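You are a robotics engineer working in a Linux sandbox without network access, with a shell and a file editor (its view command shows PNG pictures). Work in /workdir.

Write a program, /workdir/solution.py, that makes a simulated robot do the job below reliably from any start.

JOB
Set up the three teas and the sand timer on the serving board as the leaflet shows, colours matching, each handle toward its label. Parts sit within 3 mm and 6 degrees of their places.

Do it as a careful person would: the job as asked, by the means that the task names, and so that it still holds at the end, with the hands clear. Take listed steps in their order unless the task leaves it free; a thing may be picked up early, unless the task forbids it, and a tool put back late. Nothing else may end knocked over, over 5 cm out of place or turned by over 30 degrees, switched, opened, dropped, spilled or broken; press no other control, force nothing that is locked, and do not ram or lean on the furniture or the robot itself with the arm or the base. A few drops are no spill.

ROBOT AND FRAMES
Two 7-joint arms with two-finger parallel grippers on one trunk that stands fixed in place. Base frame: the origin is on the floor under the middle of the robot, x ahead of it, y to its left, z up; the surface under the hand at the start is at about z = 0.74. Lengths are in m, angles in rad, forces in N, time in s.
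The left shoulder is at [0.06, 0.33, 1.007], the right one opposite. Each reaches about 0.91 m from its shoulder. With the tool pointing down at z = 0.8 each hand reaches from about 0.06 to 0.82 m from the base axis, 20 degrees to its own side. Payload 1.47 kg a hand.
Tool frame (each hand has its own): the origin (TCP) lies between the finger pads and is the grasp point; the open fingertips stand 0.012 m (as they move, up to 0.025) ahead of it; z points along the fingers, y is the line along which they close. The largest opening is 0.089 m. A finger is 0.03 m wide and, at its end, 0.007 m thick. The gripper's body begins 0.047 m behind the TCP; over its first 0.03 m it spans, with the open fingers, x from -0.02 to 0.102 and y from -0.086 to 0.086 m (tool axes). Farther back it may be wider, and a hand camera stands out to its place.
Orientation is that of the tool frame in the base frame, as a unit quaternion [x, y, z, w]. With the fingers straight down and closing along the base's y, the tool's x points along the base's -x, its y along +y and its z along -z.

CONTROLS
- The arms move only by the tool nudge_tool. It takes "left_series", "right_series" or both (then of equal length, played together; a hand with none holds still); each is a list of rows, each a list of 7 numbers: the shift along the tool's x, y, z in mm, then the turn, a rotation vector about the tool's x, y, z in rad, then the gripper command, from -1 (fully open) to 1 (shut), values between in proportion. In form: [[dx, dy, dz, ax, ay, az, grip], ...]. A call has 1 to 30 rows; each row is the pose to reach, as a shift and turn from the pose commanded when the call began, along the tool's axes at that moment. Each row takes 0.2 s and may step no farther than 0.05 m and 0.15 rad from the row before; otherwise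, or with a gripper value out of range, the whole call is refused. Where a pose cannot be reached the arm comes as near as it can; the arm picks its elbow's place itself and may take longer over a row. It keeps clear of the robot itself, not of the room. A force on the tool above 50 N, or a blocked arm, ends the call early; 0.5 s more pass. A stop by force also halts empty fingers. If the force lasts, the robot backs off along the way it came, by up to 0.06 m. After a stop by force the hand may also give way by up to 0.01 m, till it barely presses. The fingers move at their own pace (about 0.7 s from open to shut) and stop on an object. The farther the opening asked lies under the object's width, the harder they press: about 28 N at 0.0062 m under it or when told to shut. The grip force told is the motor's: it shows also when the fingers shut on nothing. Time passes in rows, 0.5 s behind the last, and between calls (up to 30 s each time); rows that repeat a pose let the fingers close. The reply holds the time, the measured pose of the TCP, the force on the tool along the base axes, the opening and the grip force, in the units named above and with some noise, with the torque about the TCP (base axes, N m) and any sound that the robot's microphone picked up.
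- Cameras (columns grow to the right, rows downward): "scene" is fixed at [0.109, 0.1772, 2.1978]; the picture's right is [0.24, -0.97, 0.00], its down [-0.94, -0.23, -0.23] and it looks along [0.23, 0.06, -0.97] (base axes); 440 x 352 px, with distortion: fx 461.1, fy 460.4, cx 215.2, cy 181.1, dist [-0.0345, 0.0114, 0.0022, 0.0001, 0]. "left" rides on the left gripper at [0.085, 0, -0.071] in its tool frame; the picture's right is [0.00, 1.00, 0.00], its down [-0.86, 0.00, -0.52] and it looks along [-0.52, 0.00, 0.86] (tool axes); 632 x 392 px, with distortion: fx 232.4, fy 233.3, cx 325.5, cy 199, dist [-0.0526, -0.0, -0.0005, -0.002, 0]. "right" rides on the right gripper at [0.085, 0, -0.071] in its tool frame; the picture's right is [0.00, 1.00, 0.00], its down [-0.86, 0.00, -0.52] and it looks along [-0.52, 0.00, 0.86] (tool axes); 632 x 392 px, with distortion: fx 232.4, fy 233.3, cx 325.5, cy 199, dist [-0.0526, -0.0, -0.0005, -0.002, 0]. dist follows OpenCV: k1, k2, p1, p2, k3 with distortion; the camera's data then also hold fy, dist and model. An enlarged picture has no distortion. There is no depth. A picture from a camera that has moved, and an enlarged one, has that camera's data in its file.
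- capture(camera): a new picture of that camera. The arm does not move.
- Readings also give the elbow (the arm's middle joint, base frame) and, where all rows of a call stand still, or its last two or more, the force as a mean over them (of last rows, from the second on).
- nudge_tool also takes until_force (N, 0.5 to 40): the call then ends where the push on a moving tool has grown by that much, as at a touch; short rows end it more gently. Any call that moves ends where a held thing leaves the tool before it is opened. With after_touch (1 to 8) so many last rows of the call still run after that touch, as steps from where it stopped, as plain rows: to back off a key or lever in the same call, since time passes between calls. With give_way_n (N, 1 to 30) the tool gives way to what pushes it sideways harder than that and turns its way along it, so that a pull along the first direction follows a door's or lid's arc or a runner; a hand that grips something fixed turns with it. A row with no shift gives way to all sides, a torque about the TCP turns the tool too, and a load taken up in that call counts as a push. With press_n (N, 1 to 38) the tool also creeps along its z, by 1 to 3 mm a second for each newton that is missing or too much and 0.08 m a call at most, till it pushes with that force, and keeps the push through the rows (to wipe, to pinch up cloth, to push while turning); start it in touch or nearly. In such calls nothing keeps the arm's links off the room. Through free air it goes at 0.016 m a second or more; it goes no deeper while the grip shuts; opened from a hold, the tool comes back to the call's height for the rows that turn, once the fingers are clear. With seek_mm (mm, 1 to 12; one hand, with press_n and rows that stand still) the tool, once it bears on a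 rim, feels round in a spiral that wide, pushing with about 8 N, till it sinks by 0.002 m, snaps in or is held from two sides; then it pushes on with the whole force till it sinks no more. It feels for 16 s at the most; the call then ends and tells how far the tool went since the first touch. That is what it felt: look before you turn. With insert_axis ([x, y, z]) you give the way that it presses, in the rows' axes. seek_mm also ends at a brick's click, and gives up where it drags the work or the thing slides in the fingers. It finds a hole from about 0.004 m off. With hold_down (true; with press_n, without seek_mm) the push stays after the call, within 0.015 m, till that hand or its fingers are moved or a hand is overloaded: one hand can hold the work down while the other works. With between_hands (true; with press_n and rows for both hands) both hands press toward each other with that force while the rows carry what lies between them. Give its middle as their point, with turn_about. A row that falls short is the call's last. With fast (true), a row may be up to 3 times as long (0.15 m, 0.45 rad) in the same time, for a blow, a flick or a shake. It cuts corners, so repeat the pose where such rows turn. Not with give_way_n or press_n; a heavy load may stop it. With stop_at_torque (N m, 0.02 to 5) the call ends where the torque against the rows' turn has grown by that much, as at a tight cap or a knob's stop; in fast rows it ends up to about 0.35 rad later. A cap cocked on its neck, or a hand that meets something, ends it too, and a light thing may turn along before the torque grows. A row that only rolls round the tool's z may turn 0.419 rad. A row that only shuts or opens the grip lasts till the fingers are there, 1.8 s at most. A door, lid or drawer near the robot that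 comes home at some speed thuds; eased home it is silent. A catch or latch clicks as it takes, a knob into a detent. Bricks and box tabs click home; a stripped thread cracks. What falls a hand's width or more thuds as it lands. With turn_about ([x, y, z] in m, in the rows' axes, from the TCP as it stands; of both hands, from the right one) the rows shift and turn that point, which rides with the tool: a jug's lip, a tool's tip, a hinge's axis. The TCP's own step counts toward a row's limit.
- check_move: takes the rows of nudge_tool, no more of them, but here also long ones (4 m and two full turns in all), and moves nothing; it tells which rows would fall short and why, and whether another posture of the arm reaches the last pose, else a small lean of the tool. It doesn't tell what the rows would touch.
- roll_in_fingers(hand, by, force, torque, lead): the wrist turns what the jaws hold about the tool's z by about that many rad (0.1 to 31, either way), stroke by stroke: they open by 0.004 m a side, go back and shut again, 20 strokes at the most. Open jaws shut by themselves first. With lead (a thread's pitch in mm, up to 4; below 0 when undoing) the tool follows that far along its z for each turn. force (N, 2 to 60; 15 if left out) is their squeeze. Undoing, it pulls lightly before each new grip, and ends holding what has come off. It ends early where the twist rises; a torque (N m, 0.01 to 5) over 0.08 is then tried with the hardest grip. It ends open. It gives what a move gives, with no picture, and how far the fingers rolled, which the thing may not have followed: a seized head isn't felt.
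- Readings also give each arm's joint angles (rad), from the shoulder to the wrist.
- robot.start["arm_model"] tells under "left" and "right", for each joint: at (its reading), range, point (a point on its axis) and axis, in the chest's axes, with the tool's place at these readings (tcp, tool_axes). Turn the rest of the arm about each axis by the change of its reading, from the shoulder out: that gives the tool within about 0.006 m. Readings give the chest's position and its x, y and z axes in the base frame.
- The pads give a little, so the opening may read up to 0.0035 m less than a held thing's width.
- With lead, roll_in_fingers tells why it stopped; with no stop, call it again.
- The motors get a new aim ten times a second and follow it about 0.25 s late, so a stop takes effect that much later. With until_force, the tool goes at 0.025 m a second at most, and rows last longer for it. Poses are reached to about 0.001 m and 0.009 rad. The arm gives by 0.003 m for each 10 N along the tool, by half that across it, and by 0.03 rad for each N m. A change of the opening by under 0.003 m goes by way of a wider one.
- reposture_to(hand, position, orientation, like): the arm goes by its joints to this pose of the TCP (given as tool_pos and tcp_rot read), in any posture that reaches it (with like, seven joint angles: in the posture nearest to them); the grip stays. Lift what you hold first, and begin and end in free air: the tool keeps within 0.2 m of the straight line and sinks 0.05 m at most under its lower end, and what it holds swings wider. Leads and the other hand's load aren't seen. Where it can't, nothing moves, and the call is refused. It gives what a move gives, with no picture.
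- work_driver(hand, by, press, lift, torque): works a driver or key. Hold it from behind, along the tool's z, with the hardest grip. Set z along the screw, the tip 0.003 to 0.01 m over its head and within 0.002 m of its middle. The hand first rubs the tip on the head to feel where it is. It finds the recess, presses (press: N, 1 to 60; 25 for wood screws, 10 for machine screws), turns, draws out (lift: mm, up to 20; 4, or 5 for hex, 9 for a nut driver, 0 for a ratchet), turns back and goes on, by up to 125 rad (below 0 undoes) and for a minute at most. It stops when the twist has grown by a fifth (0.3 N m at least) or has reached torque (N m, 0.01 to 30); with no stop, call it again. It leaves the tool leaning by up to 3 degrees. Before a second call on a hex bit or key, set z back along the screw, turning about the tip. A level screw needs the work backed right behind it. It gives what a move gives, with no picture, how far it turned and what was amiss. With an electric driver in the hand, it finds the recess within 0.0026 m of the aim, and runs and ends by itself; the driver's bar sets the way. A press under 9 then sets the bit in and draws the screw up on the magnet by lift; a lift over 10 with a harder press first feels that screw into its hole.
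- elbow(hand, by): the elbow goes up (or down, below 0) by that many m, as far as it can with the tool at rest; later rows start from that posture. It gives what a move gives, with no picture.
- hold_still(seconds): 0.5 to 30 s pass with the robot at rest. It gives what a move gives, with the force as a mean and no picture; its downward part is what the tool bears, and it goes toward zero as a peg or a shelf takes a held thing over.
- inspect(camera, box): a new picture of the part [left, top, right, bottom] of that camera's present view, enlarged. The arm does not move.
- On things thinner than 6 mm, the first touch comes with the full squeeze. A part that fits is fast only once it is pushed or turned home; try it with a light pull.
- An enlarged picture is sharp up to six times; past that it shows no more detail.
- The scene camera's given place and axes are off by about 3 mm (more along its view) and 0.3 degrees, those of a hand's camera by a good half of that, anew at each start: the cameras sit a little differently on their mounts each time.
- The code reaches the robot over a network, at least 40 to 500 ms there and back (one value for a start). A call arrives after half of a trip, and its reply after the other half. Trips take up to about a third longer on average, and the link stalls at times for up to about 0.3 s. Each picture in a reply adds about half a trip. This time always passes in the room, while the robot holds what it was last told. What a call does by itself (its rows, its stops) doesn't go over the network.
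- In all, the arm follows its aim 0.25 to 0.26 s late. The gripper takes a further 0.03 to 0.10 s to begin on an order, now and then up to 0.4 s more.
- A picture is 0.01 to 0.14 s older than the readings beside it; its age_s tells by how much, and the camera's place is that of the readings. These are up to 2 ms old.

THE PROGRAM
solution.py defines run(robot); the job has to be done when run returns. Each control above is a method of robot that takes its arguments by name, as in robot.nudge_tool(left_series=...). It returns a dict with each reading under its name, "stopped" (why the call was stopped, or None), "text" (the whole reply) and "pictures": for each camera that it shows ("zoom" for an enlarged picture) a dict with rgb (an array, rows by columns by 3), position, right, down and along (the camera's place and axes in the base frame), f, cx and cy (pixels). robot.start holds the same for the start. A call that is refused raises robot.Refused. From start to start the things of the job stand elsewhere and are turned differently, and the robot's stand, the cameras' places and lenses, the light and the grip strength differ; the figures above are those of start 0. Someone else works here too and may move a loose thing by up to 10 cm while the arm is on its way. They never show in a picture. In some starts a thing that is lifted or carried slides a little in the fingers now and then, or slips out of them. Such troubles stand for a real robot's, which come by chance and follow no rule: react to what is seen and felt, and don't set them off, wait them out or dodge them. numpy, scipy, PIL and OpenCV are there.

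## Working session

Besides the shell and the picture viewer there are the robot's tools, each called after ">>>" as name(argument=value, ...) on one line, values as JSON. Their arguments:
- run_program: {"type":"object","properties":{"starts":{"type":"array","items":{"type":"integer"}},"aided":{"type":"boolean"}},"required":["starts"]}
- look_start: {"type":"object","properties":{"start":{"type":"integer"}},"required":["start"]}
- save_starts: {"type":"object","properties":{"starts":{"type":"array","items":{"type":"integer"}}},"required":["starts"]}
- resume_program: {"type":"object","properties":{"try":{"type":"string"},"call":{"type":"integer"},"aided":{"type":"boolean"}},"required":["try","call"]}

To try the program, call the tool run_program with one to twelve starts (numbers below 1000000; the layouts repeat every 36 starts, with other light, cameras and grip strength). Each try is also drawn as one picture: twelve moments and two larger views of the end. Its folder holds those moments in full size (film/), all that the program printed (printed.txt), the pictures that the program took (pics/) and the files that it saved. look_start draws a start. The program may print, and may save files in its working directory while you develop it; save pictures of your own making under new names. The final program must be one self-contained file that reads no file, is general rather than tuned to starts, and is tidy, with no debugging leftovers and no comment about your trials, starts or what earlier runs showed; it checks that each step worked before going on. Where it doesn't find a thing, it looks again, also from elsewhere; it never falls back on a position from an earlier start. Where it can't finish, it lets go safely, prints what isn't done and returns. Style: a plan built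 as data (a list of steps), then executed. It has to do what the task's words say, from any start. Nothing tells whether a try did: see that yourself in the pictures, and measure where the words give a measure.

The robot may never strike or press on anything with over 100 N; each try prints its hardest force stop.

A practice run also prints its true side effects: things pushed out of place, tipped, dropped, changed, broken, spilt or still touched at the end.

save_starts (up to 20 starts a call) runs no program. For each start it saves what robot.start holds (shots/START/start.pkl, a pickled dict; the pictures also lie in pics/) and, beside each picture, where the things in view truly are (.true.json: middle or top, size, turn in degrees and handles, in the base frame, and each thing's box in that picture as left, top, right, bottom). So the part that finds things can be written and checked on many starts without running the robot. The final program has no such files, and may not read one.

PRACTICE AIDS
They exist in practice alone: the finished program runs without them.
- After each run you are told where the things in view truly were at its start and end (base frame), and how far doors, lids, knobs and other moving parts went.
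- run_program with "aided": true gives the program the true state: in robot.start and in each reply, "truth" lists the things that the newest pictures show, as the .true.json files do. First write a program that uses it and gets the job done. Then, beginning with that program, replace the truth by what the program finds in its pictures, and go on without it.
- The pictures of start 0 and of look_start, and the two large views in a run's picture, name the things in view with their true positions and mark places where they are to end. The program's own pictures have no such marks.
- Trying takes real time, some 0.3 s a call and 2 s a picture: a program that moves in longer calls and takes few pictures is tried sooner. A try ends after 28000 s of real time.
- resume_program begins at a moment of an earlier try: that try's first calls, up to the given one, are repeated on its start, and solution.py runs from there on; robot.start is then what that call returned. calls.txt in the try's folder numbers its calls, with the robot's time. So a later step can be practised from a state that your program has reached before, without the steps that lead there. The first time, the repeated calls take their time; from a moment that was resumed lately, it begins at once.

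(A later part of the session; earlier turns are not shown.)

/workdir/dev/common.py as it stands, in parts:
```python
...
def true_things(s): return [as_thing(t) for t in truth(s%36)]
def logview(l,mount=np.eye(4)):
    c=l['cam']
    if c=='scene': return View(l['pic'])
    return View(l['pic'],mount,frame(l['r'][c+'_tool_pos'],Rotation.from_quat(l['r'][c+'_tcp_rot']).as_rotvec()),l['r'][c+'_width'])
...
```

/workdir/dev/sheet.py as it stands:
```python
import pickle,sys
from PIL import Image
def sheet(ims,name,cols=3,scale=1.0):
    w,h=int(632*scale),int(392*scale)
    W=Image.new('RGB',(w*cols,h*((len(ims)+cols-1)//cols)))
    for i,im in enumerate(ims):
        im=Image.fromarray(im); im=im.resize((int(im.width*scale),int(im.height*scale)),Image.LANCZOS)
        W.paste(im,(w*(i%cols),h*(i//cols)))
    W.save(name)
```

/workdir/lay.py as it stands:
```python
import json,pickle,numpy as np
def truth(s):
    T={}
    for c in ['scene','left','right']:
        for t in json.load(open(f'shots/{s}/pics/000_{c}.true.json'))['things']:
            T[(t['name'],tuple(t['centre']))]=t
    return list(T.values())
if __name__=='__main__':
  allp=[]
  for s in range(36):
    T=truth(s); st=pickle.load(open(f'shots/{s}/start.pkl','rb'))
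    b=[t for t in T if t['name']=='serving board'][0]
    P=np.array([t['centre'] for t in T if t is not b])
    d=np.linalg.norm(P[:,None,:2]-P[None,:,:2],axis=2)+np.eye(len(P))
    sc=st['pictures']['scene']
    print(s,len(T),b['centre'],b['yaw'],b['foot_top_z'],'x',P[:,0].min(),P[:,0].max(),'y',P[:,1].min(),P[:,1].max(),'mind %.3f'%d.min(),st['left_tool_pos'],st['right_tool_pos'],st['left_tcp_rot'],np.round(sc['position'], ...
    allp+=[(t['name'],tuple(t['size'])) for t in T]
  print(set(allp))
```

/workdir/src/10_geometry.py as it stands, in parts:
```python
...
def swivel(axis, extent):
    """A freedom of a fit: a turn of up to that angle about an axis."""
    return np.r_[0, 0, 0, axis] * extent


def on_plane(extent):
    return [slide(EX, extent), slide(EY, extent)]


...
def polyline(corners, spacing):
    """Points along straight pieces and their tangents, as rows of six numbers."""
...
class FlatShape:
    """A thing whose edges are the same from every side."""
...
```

View /workdir/v/a.png

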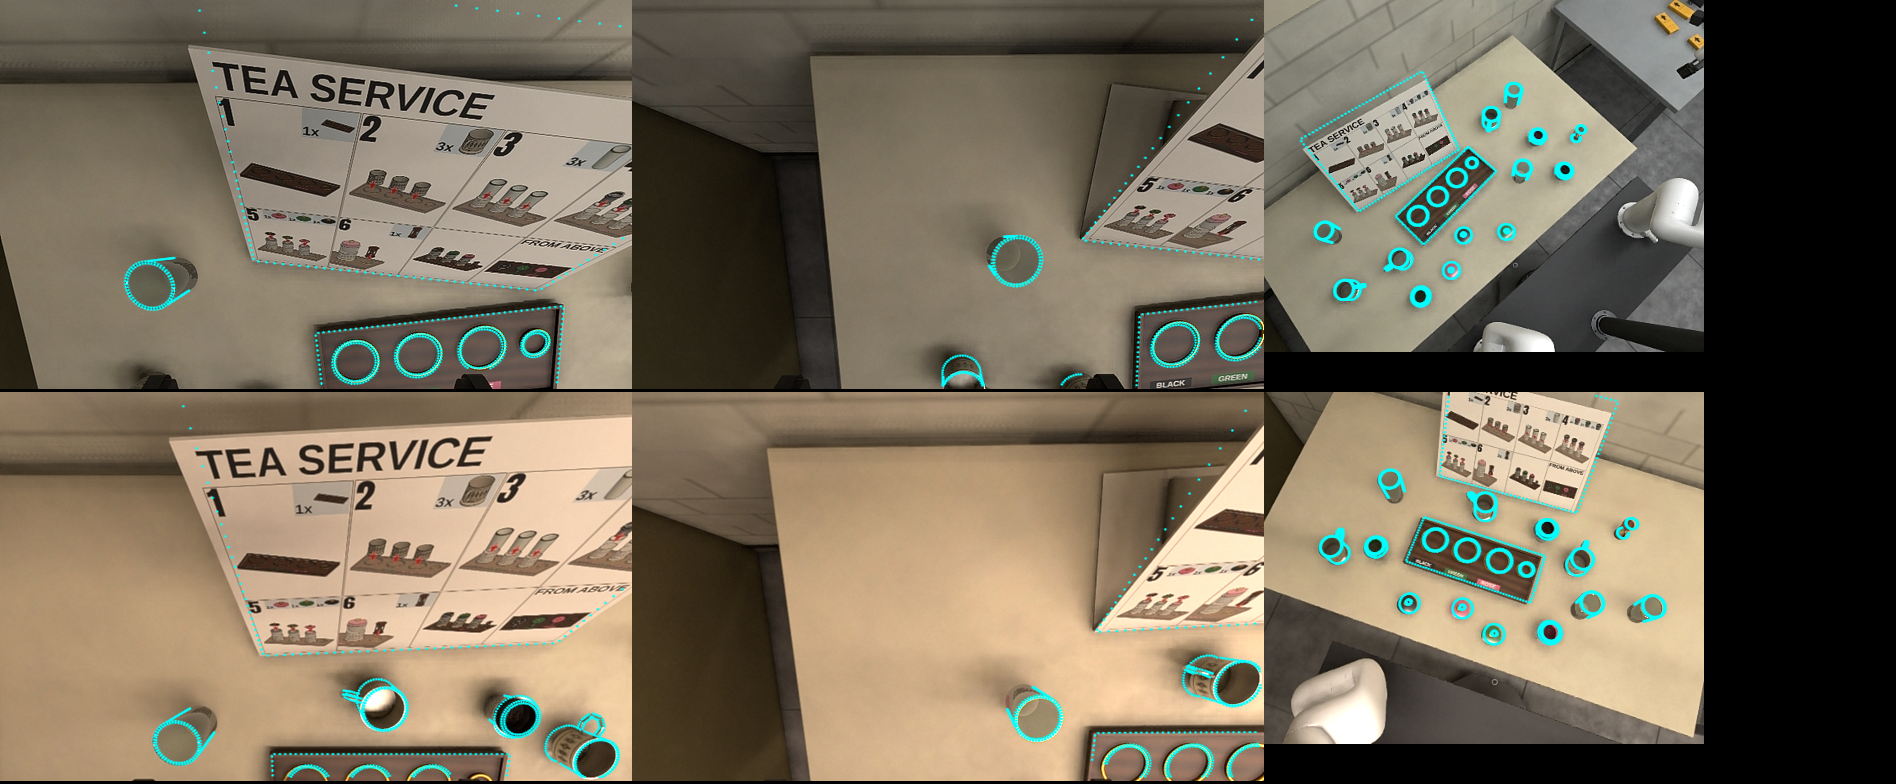

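```bash
cd /workdir; cat > dev/t2.py <<'E'
from common import *
D=[]
for s in(9,13,21,29,34,35):
    L=pickle.load(open(f'runs/008_start{s}/log.pkl','rb')); D.append(([logview(l) for l in L],[t for t in true_things(s) if t.kind=='leaflet'][0]))
for d in(.132,.138,.144,.15):
  for h in (.259,.263,.266):
    SHAPES['leaflet']=FlatShape(polyline([(-.21,d,h),(-.21,0,.003),(.21,0,.003),(.21,d,h),(-.21,d,h)],.012))
    r=[fit(V[:8],t,on_plane(.006)+[swivel(EZ,.02)]) for V,t in D]
    print(d,h,np.round([x[1] for x in r],2),np.round(np.mean([(x[0].foot-t.foot)*1000 for x,(V,t) in zip(r,D)],0),1))
E
python3 dev/t2.py
```

```text
0.132 0.259 [0.48 0.58 0.67 0.64 0.53 0.57] [ 1.9 -0.1  0. ]
0.132 0.263 [0.45 0.57 0.66 0.63 0.51 0.56] [ 1.8 -0.2  0. ]
0.132 0.266 [0.45 0.58 0.64 0.61 0.51 0.58] [ 1.8 -0.   0. ]
0.138 0.259 [0.55 0.6  0.6  0.65 0.55 0.65] [2.2 0.5 0. ]
0.138 0.263 [0.51 0.58 0.64 0.63 0.52 0.65] [1.9 0.5 0. ]
0.138 0.266 [0.51 0.57 0.64 0.62 0.53 0.64] [ 2.1 -0.   0. ]
0.144 0.259 [0.59 0.65 0.61 0.65 0.56 0.72] [ 1.4 -0.3  0. ]
0.144 0.263 [0.63 0.65 0.62 0.69 0.59 0.69] [1.7 0.4 0. ]
0.144 0.266 [0.59 0.63 0.61 0.7  0.57 0.68] [1.7 0.8 0. ]
0.15 0.259 [0.55 0.62 0.65 0.67 0.55 0.67] [ 1.  -0.9  0. ]
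0.15 0.263 [0.64 0.73 0.64 0.7  0.57 0.71] [ 1.2 -0.5  0. ]
0.15 0.266 [0.65 0.75 0.69 0.73 0.6  0.71] [ 1.3 -0.6  0. ]
```

```bash
cd /workdir && ls -la . src dev runs && cat build.sh
```

```text
.:
total 60
drwxr-xr-x  9 agent agent 4096 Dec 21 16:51 .
drwxr-xr-x 22 root  root  4096 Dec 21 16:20 ..
-rw-r--r--  1 agent agent   94 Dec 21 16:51 build.sh
drwxr-xr-x  2 agent agent 4096 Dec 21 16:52 dev
-rw-r--r--  1 agent agent  941 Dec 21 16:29 lay.py
drwxr-xr-x  2 agent agent 4096 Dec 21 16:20 pics
-rw-r--r--  1 agent agent 1380 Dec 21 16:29 plot.py
-rw-r--r--  1 agent agent  747 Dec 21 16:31 reach.py
drwxr-xr-x 19 agent agent 4096 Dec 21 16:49 runs
drwxr-xr-x 38 agent agent 4096 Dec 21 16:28 shots
-rw-r--r--  1 agent agent 3256 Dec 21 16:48 solution.py
drwxr-xr-x  2 agent agent 4096 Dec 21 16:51 src
drwxr-xr-x  3 agent agent 4096 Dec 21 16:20 start0
drwxr-xr-x  2 agent agent 4096 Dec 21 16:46 v

dev:
total 48
drwxr-xr-x 2 agent agent 4096 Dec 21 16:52 .
drwxr-xr-x 9 agent agent 4096 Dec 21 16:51 ..
-rw-r--r-- 1 agent agent 2494 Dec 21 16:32 base.py
-rw-r--r-- 1 agent agent 1408 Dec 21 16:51 common.py
-rw-r--r-- 1 agent agent 4393 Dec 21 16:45 geo.py
-rw-r--r-- 1 agent agent 1396 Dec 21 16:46 geo2.py
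-rw-r--r-- 1 agent agent 1319 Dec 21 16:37 grid.py
-rw-r--r-- 1 agent agent 2683 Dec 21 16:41 grid2.py
-rw-r--r-- 1 agent agent  373 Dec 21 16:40 sheet.py
-rw-r--r-- 1 agent agent  650 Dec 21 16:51 t1.py
-rw-r--r-- 1 agent agent  554 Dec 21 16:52 t2.py

runs:
total 76
drwxr-xr-x 19 agent agent 4096 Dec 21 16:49 .
drwxr-xr-x  9 agent agent 4096 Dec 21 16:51 ..
drwxr-xr-x  4 agent agent 4096 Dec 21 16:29 003_start0
drwxr-xr-x  4 agent agent 4096 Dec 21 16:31 004_start0
drwxr-xr-x  4 agent agent 4096 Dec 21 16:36 005_start0
drwxr-xr-x  4 agent agent 4096 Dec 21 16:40 006_start0
drwxr-xr-x  4 agent agent 4096 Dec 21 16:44 007_start0
drwxr-xr-x  4 agent agent 4096 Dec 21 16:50 008_start12
drwxr-xr-x  4 agent agent 4096 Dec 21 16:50 008_start13
drwxr-xr-x  4 agent agent 4096 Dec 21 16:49 008_start21
drwxr-xr-x  4 agent agent 4096 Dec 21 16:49 008_start23
drwxr-xr-x  4 agent agent 4096 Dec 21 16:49 008_start25
drwxr-xr-x  4 agent agent 4096 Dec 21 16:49 008_start29
drwxr-xr-x  4 agent agent 4096 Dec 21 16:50 008_start32
drwxr-xr-x  4 agent agent 4096 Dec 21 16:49 008_start33
drwxr-xr-x  4 agent agent 4096 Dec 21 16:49 008_start34
drwxr-xr-x  4 agent agent 4096 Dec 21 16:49 008_start35
drwxr-xr-x  4 agent agent 4096 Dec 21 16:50 008_start6
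drwxr-xr-x  4 agent agent 4096 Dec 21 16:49 008_start9

src:
total 32
drwxr-xr-x 2 agent agent  4096 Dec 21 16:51 .
drwxr-xr-x 9 agent agent  4096 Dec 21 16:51 ..
-rw-r--r-- 1 agent agent  9360 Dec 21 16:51 10_geometry.py
-rw-r--r-- 1 agent agent 10859 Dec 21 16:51 20_vision.py
cd /workdir; cat src/*.py > solution.py
if [ -n "$1" ]; then cat dev/$1.py >> solution.py; fi
```

```bash
cd /workdir && cat src/10_geometry.py src/20_vision.py
```

```text
"""Sets up three teas and a sand timer on the serving board, in the leaflet's order.

The hand cameras find every thing by fitting its outline to the edges in their pictures. Each step
of the plan takes one part, measures how it hangs in the fingers, sets it on its seat by touch and
looks whether it sits right. Lengths are in metres, except in the tables marked as millimetres.
"""
import itertools
from dataclasses import dataclass

import cv2
import numpy as np
from scipy.ndimage import maximum_filter
from scipy.spatial.transform import Rotation

MM = 1e-3
DEG = np.pi / 180
EX, EY, EZ = np.eye(3)
TABLE_Z = 0.74


# ---------------------------------------------------------------- frames

def frame(position=(0, 0, 0), turn=(0, 0, 0)):
    """A 4 x 4 pose from a position and a rotation vector."""
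    pose = np.eye(4)
    pose[:3, :3] = Rotation.from_rotvec(turn).as_matrix()
    pose[:3, 3] = position
    return pose


def upright(position, yaw=0.0):
    return frame(position, EZ * yaw)


def apply(pose, points):
    return np.asarray(points) @ pose[:3, :3].T + pose[:3, 3]


def inverse(pose):
    return np.linalg.inv(pose)


def shifted(pose, shift):
    return frame(shift) @ pose


def displaced(pose, twist, pivot):
    """The pose shifted by twist[:3] and turned by twist[3:] about a pivot."""
    return frame(pivot + twist[:3], twist[3:]) @ shifted(pose, -pivot)


def turn_of(pose):
    return Rotation.from_matrix(pose[:3, :3]).as_rotvec()


def yaw_of(pose):
    return np.arctan2(pose[1, 0] - pose[0, 1], pose[0, 0] + pose[1, 1])


def lean_of(pose):
    return np.arccos(np.clip(pose[2, 2], -1, 1))


def wrap(angle):
    return (angle + np.pi) % (2 * np.pi) - np.pi


def norm(vectors):
    return np.linalg.norm(vectors, axis=-1)


def unit(vectors):
    return vectors / np.maximum(norm(vectors), 1e-12)[..., None]


def slide(direction, extent):
    """A freedom of a fit: a shift of up to that extent along a direction."""
    return np.r_[direction, 0, 0, 0] * extent


def swivel(axis, extent):
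    """A freedom of a fit: a turn of up to that angle about an axis."""
    return np.r_[0, 0, 0, axis] * extent


def on_plane(extent):
    return [slide(EX, extent), slide(EY, extent)]


# ---------------------------------------------------------------- shapes

def circle(radius, height, count=48, centre=(0, 0)):
    """Points on a level circle and their tangents, as rows of six numbers."""
    angle = np.arange(count) * 2 * np.pi / count
    cos, sin, zero = np.cos(angle), np.sin(angle), np.zeros(count)
    return np.c_[centre[0] + radius * cos, centre[1] + radius * sin, height + zero, -sin, cos, zero]


def polyline(corners, spacing):
    """Points along straight pieces and their tangents, as rows of six numbers."""
    rows = []
    for start, end in itertools.pairwise(np.asarray(corners, float)):
        count = max(1, round(norm(end - start) / spacing))
        share = (np.arange(count)[:, None] + 0.5) / count
        rows.append(np.c_[start + share * (end - start), np.tile(unit(end - start), (count, 1))])
    return np.vstack(rows)


class RoundShape:
    """A turned part with its foot at the origin; all arguments are (radius, height) in mm.

    hull is its profile, rims are the circles that show as edges, flanks the cones whose silhouette
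    shows, and handle is the middle line of a tube on the side of -y.
    """
    TUBE = 2.7 * MM

    def __init__(self, hull, rims, flanks=(), handle=()):
        self.hull = np.array(hull) * MM
        self.radius, self.height = self.hull.max(axis=0)
        self.rims = np.vstack([circle(r * MM, z * MM, 48 if r > 10 else 20) for r, z in rims])
        self.flanks = np.array(flanks) * MM
        self.handle = polyline([(0, -r * MM, z * MM) for r, z in handle], 3 * MM) if handle else None

    def edges(self, eye):
        rows = [self.rims]
        for (r0, z0), (r1, z1) in self.flanks:
            cos = np.interp(0, [0, 1], [r0, r1]) + (r1 - r0) / (z1 - z0) * (eye[2] - z0)
            cos /= max(norm(eye[:2]), 1e-6)
            if abs(cos) < 0.95:
                for angle in np.arctan2(eye[1], eye[0]) + np.array([-1, 1]) * np.arccos(cos):
                    out = np.array([np.cos(angle), np.sin(angle), 0])
                    rows.append(polyline([out * r0 + EZ * z0, out * r1 + EZ * z1], 4 * MM))
        return np.vstack(rows)

    def handle_edges(self, eye):
        middle, tangents = self.handle[:, :3], self.handle[:, 3:]
        across = np.cross(tangents, unit(eye - middle))
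        seen = norm(across) > 0.3
        return np.vstack([np.c_[middle + side * self.TUBE * unit(across), tangents][seen]
                          for side in (-1, 1)])

    def hides(self, points, eye):
        """Which points (in the part's frame) the part covers from that eye."""
        ray = unit(eye - points)
        nearest = ((EZ * self.height / 2 - points) * ray).sum(axis=1)
        along = np.maximum(nearest - 0.06, 0)[:, None] + np.arange(1, 120, 1.5) * MM
        probe = points[:, None] + ray[:, None] * along[..., None]
        wall = np.interp(probe[..., 2], self.hull[:, 1], self.hull[:, 0], left=0, right=0)
        return (norm(probe[..., :2]) < wall - 0.5 * MM).any(axis=1)


class FlatShape:
    """A thing whose edges are the same from every side."""
    handle = None
    height = 0.0

    def __init__(self, *rows):
        self.rows = np.vstack(rows)

    def edges(self, eye):
        return self.rows

    def hides(self, points, eye):
        return np.zeros(len(points), bool)


def rectangle(half_x, half_y, height):
    return [(i * half_x, j * half_y, height) for i, j in ((-1, -1), (1, -1), (1, 1), (-1, 1), (-1, -1))]


BOARD_HALF = np.array([180, 70]) * MM
BOARD_FLOOR, BOARD_TOP = 12 * MM, 20 * MM
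TEA_RINGS = np.array([(-125, 16), (-30, 16), (65, 16)]) * MM
TIMER_RING = np.array([143, 16]) * MM
LABEL_Y = -49 * MM
LEAFLET_HALF, LEAFLET_DEPTH, LEAFLET_HEIGHT = 210 * MM, 185 * MM, 265 * MM

SHAPES = {
    "holder": RoundShape(
        hull=[(30, 0), (30, 3), (23, 9), (23, 12), (29, 16), (29, 62), (29.8, 64)],
        rims=[(29.8, 63.8), (28.4, 63.8), (30, 2)], flanks=[((29, 18), (29, 60))],
        handle=[(31, 54.5), (45, 60.5), (56, 53), (57, 38), (44, 26), (31, 23.5)]),
    "glass": RoundShape(
        hull=[(24, 0), (25, 2), (29, 98)],
        rims=[(29, 98), (26.6, 98)], flanks=[((25.3, 8), (28.6, 90))]),
    "strainer": RoundShape(
        hull=[(20.5, 0), (25, 46), (30, 46.5), (30, 48.5), (26, 48.6), (26, 59)],
        rims=[(25.8, 58.8), (22, 58.8), (29.8, 48)], flanks=[((20.8, 3), (25, 44))]),
    "lid": RoundShape(
        hull=[(21, 0), (21, 6.9), (27, 7), (27, 10), (7, 13), (7, 27)],
        rims=[(27, 10), (7, 26.3)], flanks=[((7, 15), (7, 25))]),
    "timer": RoundShape(
        hull=[(16, 0), (16, 6), (11, 6.1), (11, 69.9), (16, 70), (16, 76)],
        rims=[(16, 75.5), (16, 5.5)]),
    "board": FlatShape(
        polyline(rectangle(*BOARD_HALF, BOARD_TOP), 8 * MM),
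        *[circle(r * MM, z * MM, centre=ring) for ring in TEA_RINGS for r, z in ((35, 18.7), (31, 17.3))],
        *[circle(r * MM, z * MM, 32, TIMER_RING) for r, z in ((20.8, 20.3), (16.8, 19.3))]),
    "leaflet": FlatShape(
        polyline([(-LEAFLET_HALF, LEAFLET_DEPTH, LEAFLET_HEIGHT), (-LEAFLET_HALF, 0, 0.003),
                  (LEAFLET_HALF, 0, 0.003), (LEAFLET_HALF, LEAFLET_DEPTH, LEAFLET_HEIGHT),
                  (-LEAFLET_HALF, LEAFLET_DEPTH, LEAFLET_HEIGHT)], 12 * MM)),
}


@dataclass(eq=False)
class Thing:
    kind: str
    pose: np.ndarray
    colour: str | None = None

    @property
    def shape(self):
        return SHAPES[self.kind]

    @property
    def foot(self):
        return self.pose[:3, 3]

    @property
    def top(self):
        return apply(self.pose, EZ * self.shape.height)

    def at(self, pose):
        return Thing(self.kind, pose, self.colour)

    def hides(self, points, eye):
        local = inverse(self.pose)
        return self.shape.hides(apply(local, points), apply(local, eye))

    def __str__(self):
        return f"{self.colour} {self.kind}" if self.colour else self.kind


# ---------------------------------------------------------------- the hand

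MAX_OPENING = 0.089
CAMERA_AT = np.array([0.085, 0.0, -0.071])


def fingertip(opening):
    """How far the fingertips stand ahead of the TCP."""
    return np.interp(opening, [0, 0.015, 0.04, 0.06, 0.075, 0.089], [25, 24.6, 23.3, 20.5, 17, 12]) * MM


def hand_boxes(opening):
    """The hand as boxes (low corner, high corner) in the tool frame; the finger plates come first."""
    half, tip = opening / 2 / MM, fingertip(opening) / MM
    elbow = min(half + 51, 86)
    finger = [((-16, half, tip - 41), (16, half + 9, tip)),
              ((-9, half + 9, tip - 41), (9, half + 15, tip - 8)),
              ((-16, half + 2, tip - 56), (16, half + 21, tip - 41)),
              ((-16, half - 8, tip - 72), (16, half + 14, tip - 56)),
              ((-8, half + 14, tip - 68), (8, half + 38, tip - 53)),
              ((-8, 45, tip - 100), (8, elbow, tip - 67))]
    boxes = [box for low, high in finger
             for box in ((low, high), ((low[0], -high[1], low[2]), (high[0], -low[1], high[2])))]
    boxes += [((-21, -53, -150), (35, 53, -45)), ((-50, -18, -115), (-21, 18, -72)),
              ((35, -8, -125), (75, 8, -85)), ((68, -16, -104), (112, 16, -60))]
    return np.array(boxes) * MM


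# ---------------------------------------------------------------- pictures

def contrast_field(rgb, noise=None):
    """The structure tensor (xx, xy, yy) of a colour picture, relative to its local brightness."""
    red, green, blue = cv2.split(cv2.GaussianBlur(rgb, (0, 0), 0.7))
    grey = (red + green + blue) / 3
    layers = cv2.merge([grey, 1.2 * (red - green), (red + green) / 2 - blue])
    light = 8 * (cv2.GaussianBlur(grey, (0, 0), 6) + 25)[..., None]
    dx, dy = cv2.Sobel(layers, -1, 1, 0) / light, cv2.Sobel(layers, -1, 0, 1) / light
    return cv2.merge([(dx * dx).sum(axis=2), (dx * dy).sum(axis=2), (dy * dy).sum(axis=2)])


def direction_field(tensor, noise):
    """Edge directions as doubled angles, with a length from 0 (no edge) to 1 (a clear edge)."""
    xx, xy, yy = cv2.split(tensor)
    return cv2.merge([xx - yy, 2 * xy]) / (xx + yy + np.float32(noise ** 2))[..., None]


def sample(image, pixels, method=cv2.INTER_LINEAR):
    """The picture's values at pixels of shape (rows, columns, 2)."""
    return cv2.remap(image, pixels.astype(np.float32), None, method)


class View:
    """One picture with its camera. mount corrects the camera's given place; hand is the tool's pose."""

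    def __init__(self, picture, mount=np.eye(4), hand=None, opening=0.0):
        axes = np.column_stack([picture[name] for name in ("right", "down", "along")])
        self.given = frame(picture["position"], Rotation.from_matrix(axes).as_rotvec())
        self.mount, self.hand, self.opening = mount, hand, opening
        self.focus = np.array([picture["f"], picture.get("fy", picture["f"])])
        self.centre = np.array([picture["cx"], picture["cy"]])
        self.distortion = picture.get("dist", (0, 0, 0, 0, 0))
        self.rgb = picture["rgb"].astype(np.float32)
        self.size = np.array(self.rgb.shape[1::-1])
        self.tensor = contrast_field(self.rgb)
        strength = np.sqrt(self.tensor[..., 0] + self.tensor[..., 2])
        self.noise = max(3 * float(np.percentile(strength, 35)), 0.012)
        self.directions = direction_field(self.tensor, self.noise)

    @property
    def pose(self):
        return self.given @ self.mount

    @property
    def eye(self):
        return self.pose[:3, 3]

    def project(self, points):
        local = apply(inverse(self.pose), points)
        x, y = np.moveaxis(np.clip(local[..., :2] / np.maximum(local[..., 2:], 1e-3), -2, 2), -1, 0)
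        k1, k2, p1, p2, k3 = self.distortion
        if k1:
            r2 = np.minimum(x * x + y * y, 4)
            radial = 1 + r2 * (k1 + r2 * (k2 + r2 * k3))
            x, y = (x * radial + 2 * p1 * x * y + p2 * (r2 + 2 * x * x),
                    y * radial + 2 * p2 * x * y + p1 * (r2 + 2 * y * y))
        return np.stack([x, y], axis=-1) * self.focus + self.centre

    def frames(self, pixels, margin=3):
        return ((pixels > margin) & (pixels < self.size - 1 - margin)).all(axis=-1)

    def behind_hand(self, points):
        """Which points the fingers or the palm cover."""
        if self.hand is None:
            return np.zeros(len(points), bool)
        local = inverse(self.hand)
        eye, boxes = apply(local, self.eye), hand_boxes(self.opening)[:-2]
        ray = (apply(local, points) - eye)[:, None] + 1e-9
        low, high = (boxes[:, 0] - MM - eye) / ray, (boxes[:, 1] + MM - eye) / ray
        enter, leave = np.minimum(low, high).max(axis=2), np.maximum(low, high).min(axis=2)
        return ((enter < leave) & (enter < 1) & (leave > 0)).any(axis=1)

    def shows(self, points, things=()):
        """Which points lie in the picture, covered neither by the hand nor by one of the things."""
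        seen = self.frames(self.project(points))
        seen[seen] = ~self.behind_hand(points[seen])
        rays = unit(points - self.eye)
        for thing in things:
            middle = (thing.foot + thing.top) / 2 - self.eye
            near = seen & (norm(np.cross(rays, middle)) < 0.06)
            if near.any():
                seen[near] = ~thing.hides(points[near], self.eye)
        return seen

    def colours(self, points, things=()):
        points = points[self.shows(points, things)]
        return sample(self.rgb, self.project(points)[None])[0] if len(points) else np.zeros((0, 3))

    def rectified(self, corner, cell, shape, height):
        """The picture laid on a level plane (rows along x, columns along y), and where it is valid."""
        rows, columns = np.indices(shape, dtype=np.float32)
        points = np.dstack([corner[0] + cell * rows, corner[1] + cell * columns, np.full(shape, height)])
        pixels = self.project(points)
        valid = self.frames(pixels)
        coarse = self.behind_hand(points[::4, ::4].reshape(-1, 3)).reshape(points[::4, ::4].shape[:2])
        valid &= ~np.kron(maximum_filter(coarse, 3), np.ones((4, 4), bool))[:shape[0], :shape[1]]
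        return cv2.remap(self.rgb, pixels.astype(np.float32), None, cv2.INTER_LINEAR,
                         borderMode=cv2.BORDER_REPLICATE), valid


class Outline:
    """The edges that a thing should show in a view, and how they move when the thing does."""

    def __init__(self, view, thing, others=(), parts=("body",)):
        eye, shape = apply(inverse(thing.pose), view.eye), thing.shape
        rows = np.vstack([shape.edges(eye) if part == "body" else shape.handle_edges(eye) for part in parts])
        rows = rows[~shape.hides(rows[:, :3], eye)]
        points, tangents = apply(thing.pose, rows[:, :3]), rows[:, 3:] @ thing.pose[:3, :3].T
        seen = view.shows(points, others)
        self.view, self.points, self.share = view, points[seen], seen.mean() if len(seen) else 0.0
        self.pixels = view.project(self.points)
        along = unit(view.project(self.points + 1e-4 * tangents[seen]) - self.pixels)
        self.normals = along[:, ::-1] * (-1, 1)
        self.doubled = np.c_[self.normals[:, 0] ** 2 - self.normals[:, 1] ** 2, 2 * self.normals.prod(axis=1)]

    def __len__(self):
        return len(self.points)

    def flow(self, twists, pivot):
        """Pixel shifts, of shape (twists, points, 2), that the twists give."""
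        speed = twists[:, None, :3] + np.cross(twists[:, None, 3:], self.points - pivot)
        return (self.view.project(self.points + 0.01 * speed) - self.pixels) / 0.01

    def support(self, shifts=0.0, blur=0.6):
        """How clearly each point, moved by the shifts, lies on an edge of its own direction."""
        field = cv2.GaussianBlur(self.view.directions, (0, 0), blur)
        return (sample(field, (self.pixels + shifts).reshape(-1, len(self), 2)) * self.doubled).sum(axis=2)

    def offsets(self, reach):
        """The distance in pixels along each normal to the nearest clear edge, NaN where there is none."""
        steps = np.arange(-reach, reach + 0.05, 0.1)
        pixels = self.pixels[:, None] + self.normals[:, None] * steps[:, None]
        xx, xy, yy = np.moveaxis(sample(self.view.tensor, pixels, cv2.INTER_CUBIC), -1, 0)
        nx, ny = self.normals.T[..., None]
        across = xx * nx * nx + 2 * xy * nx * ny + yy * ny * ny
        peak = (across == maximum_filter(across, (1, 7))) & (across > 0.75 * (xx + yy))
        peak &= across > (0.7 * self.view.noise) ** 2
        peak[:, [0, -1]] = False
        best = np.argmax(peak * np.abs(across) ** 0.25 * np.exp(-(steps / reach) ** 2), axis=1)
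        return np.where(peak.any(axis=1), steps[best], np.nan)


def outlines(views, thing, others=(), parts=("body",)):
    found = [Outline(view, thing, others, parts) for view in views]
    return [outline for outline in found if len(outline) >= 10]


def match(views, thing, others=(), parts=("body",)):
    """How well the pictures show the thing at its pose, from 0 to 1."""
    found = outlines(views, thing, others, parts)
    return sum(o.support().sum() for o in found) / (sum(map(len, found)) + 15)


def solve_robustly(rows, offsets, prior_rows, prior_offsets):
    """The least-squares step that brings model edges onto seen edges, with little weight on strays."""
    rows, offsets = rows[np.isfinite(offsets)], offsets[np.isfinite(offsets)]
    step = np.zeros(rows.shape[1])
    for scale in (2.0, 1.0, 0.6, 0.5, 0.5):
        weighted = rows.T / (1 + ((offsets - rows @ step) / scale) ** 2)
        step = np.linalg.solve(weighted @ rows + prior_rows.T @ prior_rows,
                               weighted @ offsets + prior_rows.T @ prior_offsets)
    return step


def search(views, thing, freedoms, others=(), parts=("body",)):
    """The thing moved, within its freedoms, to about where the pictures support it best."""
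    twists, scale = np.array(freedoms), 1.0
    trials = np.random.default_rng(0).uniform(-1, 1, (min(25 * 3 ** len(twists), 1500), len(twists)))
    trials[0] = 0
    while found := outlines(views, thing, others, parts):
        flows = [outline.flow(twists * scale, thing.top) for outline in found]
        spreads = [np.sqrt((flow ** 2).sum(axis=2).mean(axis=1).max()) for flow in flows]
        score = sum(outline.support(np.tensordot(trials, flow, 1), max(0.6, spread / 9)).sum(axis=1)
                    for outline, flow, spread in zip(found, flows, spreads))
        thing = thing.at(displaced(thing.pose, trials[np.argmax(score)] @ twists * scale, thing.top))
        if max(spreads) < 2.5:
            break
        scale *= 0.3 if len(twists) < 3 else 0.5
    return thing


def refine(views, thing, freedoms, others=(), parts=("body",)):
    """The thing moved, within its freedoms, exactly onto the edges nearby."""
    twists = np.array(freedoms)
    for reach in (2.5, 1.5, 1.2):
        found = outlines(views, thing, others, parts)
        if not found:
            break
        rows = np.vstack([(o.flow(twists, thing.top) * o.normals).sum(axis=2).T for o in found])
        offsets = np.concatenate([o.offsets(reach) for o in found])
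        step = solve_robustly(rows, offsets, 3 * np.eye(len(twists)), np.zeros(len(twists)))
        thing = thing.at(displaced(thing.pose, step @ twists, thing.top))
    return thing


def fit(views, thing, freedoms, others=()):
    """The thing fitted to the pictures, and how well they show it there."""
    thing = refine(views, search(views, thing, freedoms, others), freedoms, others)
    return thing, match(views, thing, others)


def fit_handle(views, thing, others=(), span=np.pi):
    """The holder turned about its axis, by up to span, to where its handle shows, and how well."""
    def turned(angle):
        return thing.at(thing.pose @ upright((0, 0, 0), angle))

    handle = ("handle",)
    best = turned(max(np.arange(-span, span + 1e-6, 3 * DEG), key=lambda a: match(views, turned(a), others, handle)))
    spin = [swivel(thing.pose[:3, 2], 3 * DEG)]
    best = refine(views, search(views, best, spin, others, handle), spin, others, handle)
    return best, match(views, best, others, handle)
```

```bash
cd /workdir && cat dev/common.py dev/base.py lay.py; cat solution.py
```

```text
import sys,glob,pickle,json,time
sys.path.insert(0,'/workdir')
exec(''.join(open(f).read() for f in sorted(glob.glob('/workdir/src/*.py'))))
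from lay import truth
from sheet import sheet
np.set_printoptions(suppress=True,linewidth=170,precision=4)
KIND={'glass holder':'holder','tea glass':'glass','sand timer':'timer','serving board':'board','tea leaflet':'leaflet'}
def as_thing(t):
    n=t['name']; k=KIND.get(n,'lid' if 'lid' in n else 'strainer'); a=np.radians(t['yaw'])
    p=np.array([*t['centre'][:2],t['foot_top_z'][0]]); T=upright(p,a)
    if k=='holder': T=T@frame([0,.0153,0])
    if k=='leaflet': T=T@frame([0,-.0965,0])
    return Thing(k,T,n.split()[0] if k in('lid','strainer') else None)
def true_things(s): return [as_thing(t) for t in truth(s%36)]
def logview(l,mount=np.eye(4)):
    c=l['cam']
    if c=='scene': return View(l['pic'])
    return View(l['pic'],mount,frame(l['r'][c+'_tool_pos'],Rotation.from_quat(l['r'][c+'_tcp_rot']).as_rotvec()),l['r'][c+'_width'])
def draw(view,things,others=(),s=1,gain=1.5):
    im=cv2.resize(np.clip(view.rgb*gain,0,255).astype('u1'),None,fx=s,fy=s,interpolation=cv2.INTER_CUBIC)
    for t in things:
        o=Outline(view,t,[x for x in others if x is not t],('body','handle') if t.kind=='holder' else ('body',))
        for p in o.pixels: cv2.circle(im,tuple(np.round(((p+.5)*s-.5)*16).astype(int)),10,(0,255,255),-1,cv2.LINE_AA,4)
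    return im
import numpy as np, pickle, time
from scipy.spatial.transform import Rotation as Rot
def down(az, tilt=0.0):
    """Tool pointing down with its x (camera side) at azimuth az; tilt leans the fingers toward +x."""
    c,s=np.cos(az),np.sin(az)
    return np.array([[c,s,0],[s,-c,0],[0,0,-1.]])@Rot.from_rotvec([0,tilt,0]).as_matrix()
class H:
    def __init__(s,robot):
        s.robot=robot; s.r=robot.start; s.grip={'left':-1,'right':-1}; s.log=[]
    def pose(s,h): return np.array(s.r[h+'_tool_pos']),Rot.from_quat(s.r[h+'_tcp_rot']).as_matrix()
    def go(s,h,p,R=None,step=0.03,**kw):
        p0,R0=s.pose(h); R=R0 if R is None else R
        d=R0.T@(np.array(p)-p0); w=Rot.from_matrix(R0.T@R).as_rotvec()
        n=int(max(1,np.ceil(np.linalg.norm(d)/step),np.ceil(np.linalg.norm(w)/0.14)))
        rows=[[*(d*1000*k/n),*(w*k/n),s.grip[h]] for k in range(1,n+1)]
        s.r=s.robot.nudge_tool(**{h+'_series':[[float(v) for v in r] for r in rows[:30]]},**kw)
        p1,R1=s.pose(h)
        print('go',h,np.round(p,4),'err mm',np.round((p1-p)*1000,1),'rot',np.round(Rot.from_matrix(R.T@R1).as_rotvec(),4),s.r['stopped'],s.r[h+'_contact_force'],s.r[h+'_width'],s.r[h+'_finger_force'])
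        if n>30: s.go(h,p,R,step,**kw)
    def rep(s,h,p,R,like=None):
        kw={} if like is None else dict(like=like)
        s.r=s.robot.reposture_to(hand=h,position=[float(v) for v in p],orientation=[float(v) for v in Rot.from_matrix(R).as_quat()],**kw)
        print('rep',h,s.r[h+'_tool_pos'],s.r[h+'_joint angles'])
    def jaw(s,h,w):
        s.grip[h]=float(np.clip(1-2*w/0.089,-1,1))
        s.r=s.robot.nudge_tool(**{h+'_series':[[0,0,0,0,0,0,s.grip[h]]]*3})
        print('jaw',h,w,s.r[h+'_width'],s.r[h+'_finger_force'],s.r[h+'_contact_force'],s.r[h+'_tool_pos'])
    def shot(s,cam,box=None,tag=''):
        r=s.robot.capture(camera=cam) if box is None else s.robot.inspect(camera=cam,box=[int(b) for b in box])
        pic=list(r['pictures'].values())[0]
        s.log.append(dict(tag=tag,cam=cam,pic=pic,r={k:v for k,v in s.r.items() if k not in('pictures','text')},truth=r.get('truth')))
        return pic
    def zoom_at(s,cam,P,half,tag=''):
        p,R=s.pose(cam); c=p+R@[0.085,0,-0.071]; v=R.T@(np.array(P)-c)
        x,y,z=v[1],-.855*v[0]-.518*v[2],-.518*v[0]+.855*v[2]
        u,w=325.5+232.4*x/z,199+233.3*y/z; hh=half*232/z
        return s.shot(cam,[max(0,u-1.61*hh),max(0,w-hh),min(632,u+1.61*hh),min(392,w+hh)],tag)
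    def save(s): pickle.dump(s.log,open('log.pkl','wb'))
import json,pickle,numpy as np
def truth(s):
    T={}
    for c in ['scene','left','right']:
        for t in json.load(open(f'shots/{s}/pics/000_{c}.true.json'))['things']:
            T[(t['name'],tuple(t['centre']))]=t
    return list(T.values())
if __name__=='__main__':
  allp=[]
  for s in range(36):
    T=truth(s); st=pickle.load(open(f'shots/{s}/start.pkl','rb'))
    b=[t for t in T if t['name']=='serving board'][0]
    P=np.array([t['centre'] for t in T if t is not b])
    d=np.linalg.norm(P[:,None,:2]-P[None,:,:2],axis=2)+np.eye(len(P))
    sc=st['pictures']['scene']
    print(s,len(T),b['centre'],b['yaw'],b['foot_top_z'],'x',P[:,0].min(),P[:,0].max(),'y',P[:,1].min(),P[:,1].max(),'mind %.3f'%d.min(),st['left_tool_pos'],st['right_tool_pos'],st['left_tcp_rot'],np.round(sc['position'],2),sc['f'],st['pictures']['left']['f'], set(t['tilt'] for t in T))
    allp+=[(t['name'],tuple(t['size'])) for t in T]
  print(set(allp))
import numpy as np, pickle, time
from scipy.spatial.transform import Rotation as Rot
def down(az, tilt=0.0):
    """Tool pointing down with its x (camera side) at azimuth az; tilt leans the fingers toward +x."""
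    c,s=np.cos(az),np.sin(az)
    return np.array([[c,s,0],[s,-c,0],[0,0,-1.]])@Rot.from_rotvec([0,tilt,0]).as_matrix()
class H:
    def __init__(s,robot):
        s.robot=robot; s.r=robot.start; s.grip={'left':-1,'right':-1}; s.log=[]
    def pose(s,h): return np.array(s.r[h+'_tool_pos']),Rot.from_quat(s.r[h+'_tcp_rot']).as_matrix()
    def go(s,h,p,R=None,step=0.03,**kw):
        p0,R0=s.pose(h); R=R0 if R is None else R
        d=R0.T@(np.array(p)-p0); w=Rot.from_matrix(R0.T@R).as_rotvec()
        n=int(max(1,np.ceil(np.linalg.norm(d)/step),np.ceil(np.linalg.norm(w)/0.14)))
        rows=[[*(d*1000*k/n),*(w*k/n),s.grip[h]] for k in range(1,n+1)]
        s.r=s.robot.nudge_tool(**{h+'_series':[[float(v) for v in r] for r in rows[:30]]},**kw)
        p1,R1=s.pose(h)
        print('go',h,np.round(p,4),'err mm',np.round((p1-p)*1000,1),'rot',np.round(Rot.from_matrix(R.T@R1).as_rotvec(),4),s.r['stopped'],s.r[h+'_contact_force'],s.r[h+'_width'],s.r[h+'_finger_force'])
        if n>30: s.go(h,p,R,step,**kw)
    def rep(s,h,p,R,like=None):
        kw={} if like is None else dict(like=like)
        s.r=s.robot.reposture_to(hand=h,position=[float(v) for v in p],orientation=[float(v) for v in Rot.from_matrix(R).as_quat()],**kw)
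        print('rep',h,s.r[h+'_tool_pos'],s.r[h+'_joint angles'])
    def jaw(s,h,w):
        s.grip[h]=float(np.clip(1-2*w/0.089,-1,1))
        s.r=s.robot.nudge_tool(**{h+'_series':[[0,0,0,0,0,0,s.grip[h]]]*3})
        print('jaw',h,w,s.r[h+'_width'],s.r[h+'_finger_force'],s.r[h+'_contact_force'],s.r[h+'_tool_pos'])
    def shot(s,cam,box=None,tag=''):
        r=s.robot.capture(camera=cam) if box is None else s.robot.inspect(camera=cam,box=[int(b) for b in box])
        pic=list(r['pictures'].values())[0]
        s.log.append(dict(tag=tag,cam=cam,pic=pic,r={k:v for k,v in s.r.items() if k not in('pictures','text')},truth=r.get('truth')))
        return pic
    def zoom_at(s,cam,P,half,tag=''):
        p,R=s.pose(cam); c=p+R@[0.085,0,-0.071]; v=R.T@(np.array(P)-c)
        x,y,z=v[1],-.855*v[0]-.518*v[2],-.518*v[0]+.855*v[2]
        u,w=325.5+232.4*x/z,199+233.3*y/z; hh=half*232/z
        return s.shot(cam,[max(0,u-1.61*hh),max(0,w-hh),min(632,u+1.61*hh),min(392,w+hh)],tag)
    def save(s): pickle.dump(s.log,open('log.pkl','wb'))
import builtins
def run(robot):
    global print
    print=lambda *a:None
    h=H(robot)
    for a in('left','right'):
        p,R=h.pose(a); h.go(a,[p[0],p[1],1.15],step=.045)
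    R=down(0,np.radians(15)); off=R@[0.085,0,-0.071]
    def at(x,y): return np.array([x,y,1.24])-off
    box=[130,0,520,240]
    h.rep('right',at(.36,-.58),R,like=[0,-.5,0,2,0,1.4,0])
    for a,s in(('left',1),('right',-1)):
        st=[(.46,.3),(.76,.3),(.73,.58),(.46,.6)] if s>0 else [(.46,-.3),(.76,-.3),(.72,-.02),(.46,0)]
        h.rep(a,at(*st[0]),R,like=[0,-.5,0,2,0,1.4,0])
        for i,q in enumerate(st):
            if i: h.go(a,at(*q),R,step=.045)
            h.shot(a,box,'survey')
        h.go(a,at(.36,s*.58),R,step=.045)
    h.shot('scene',tag='scene')
    h.save()
```

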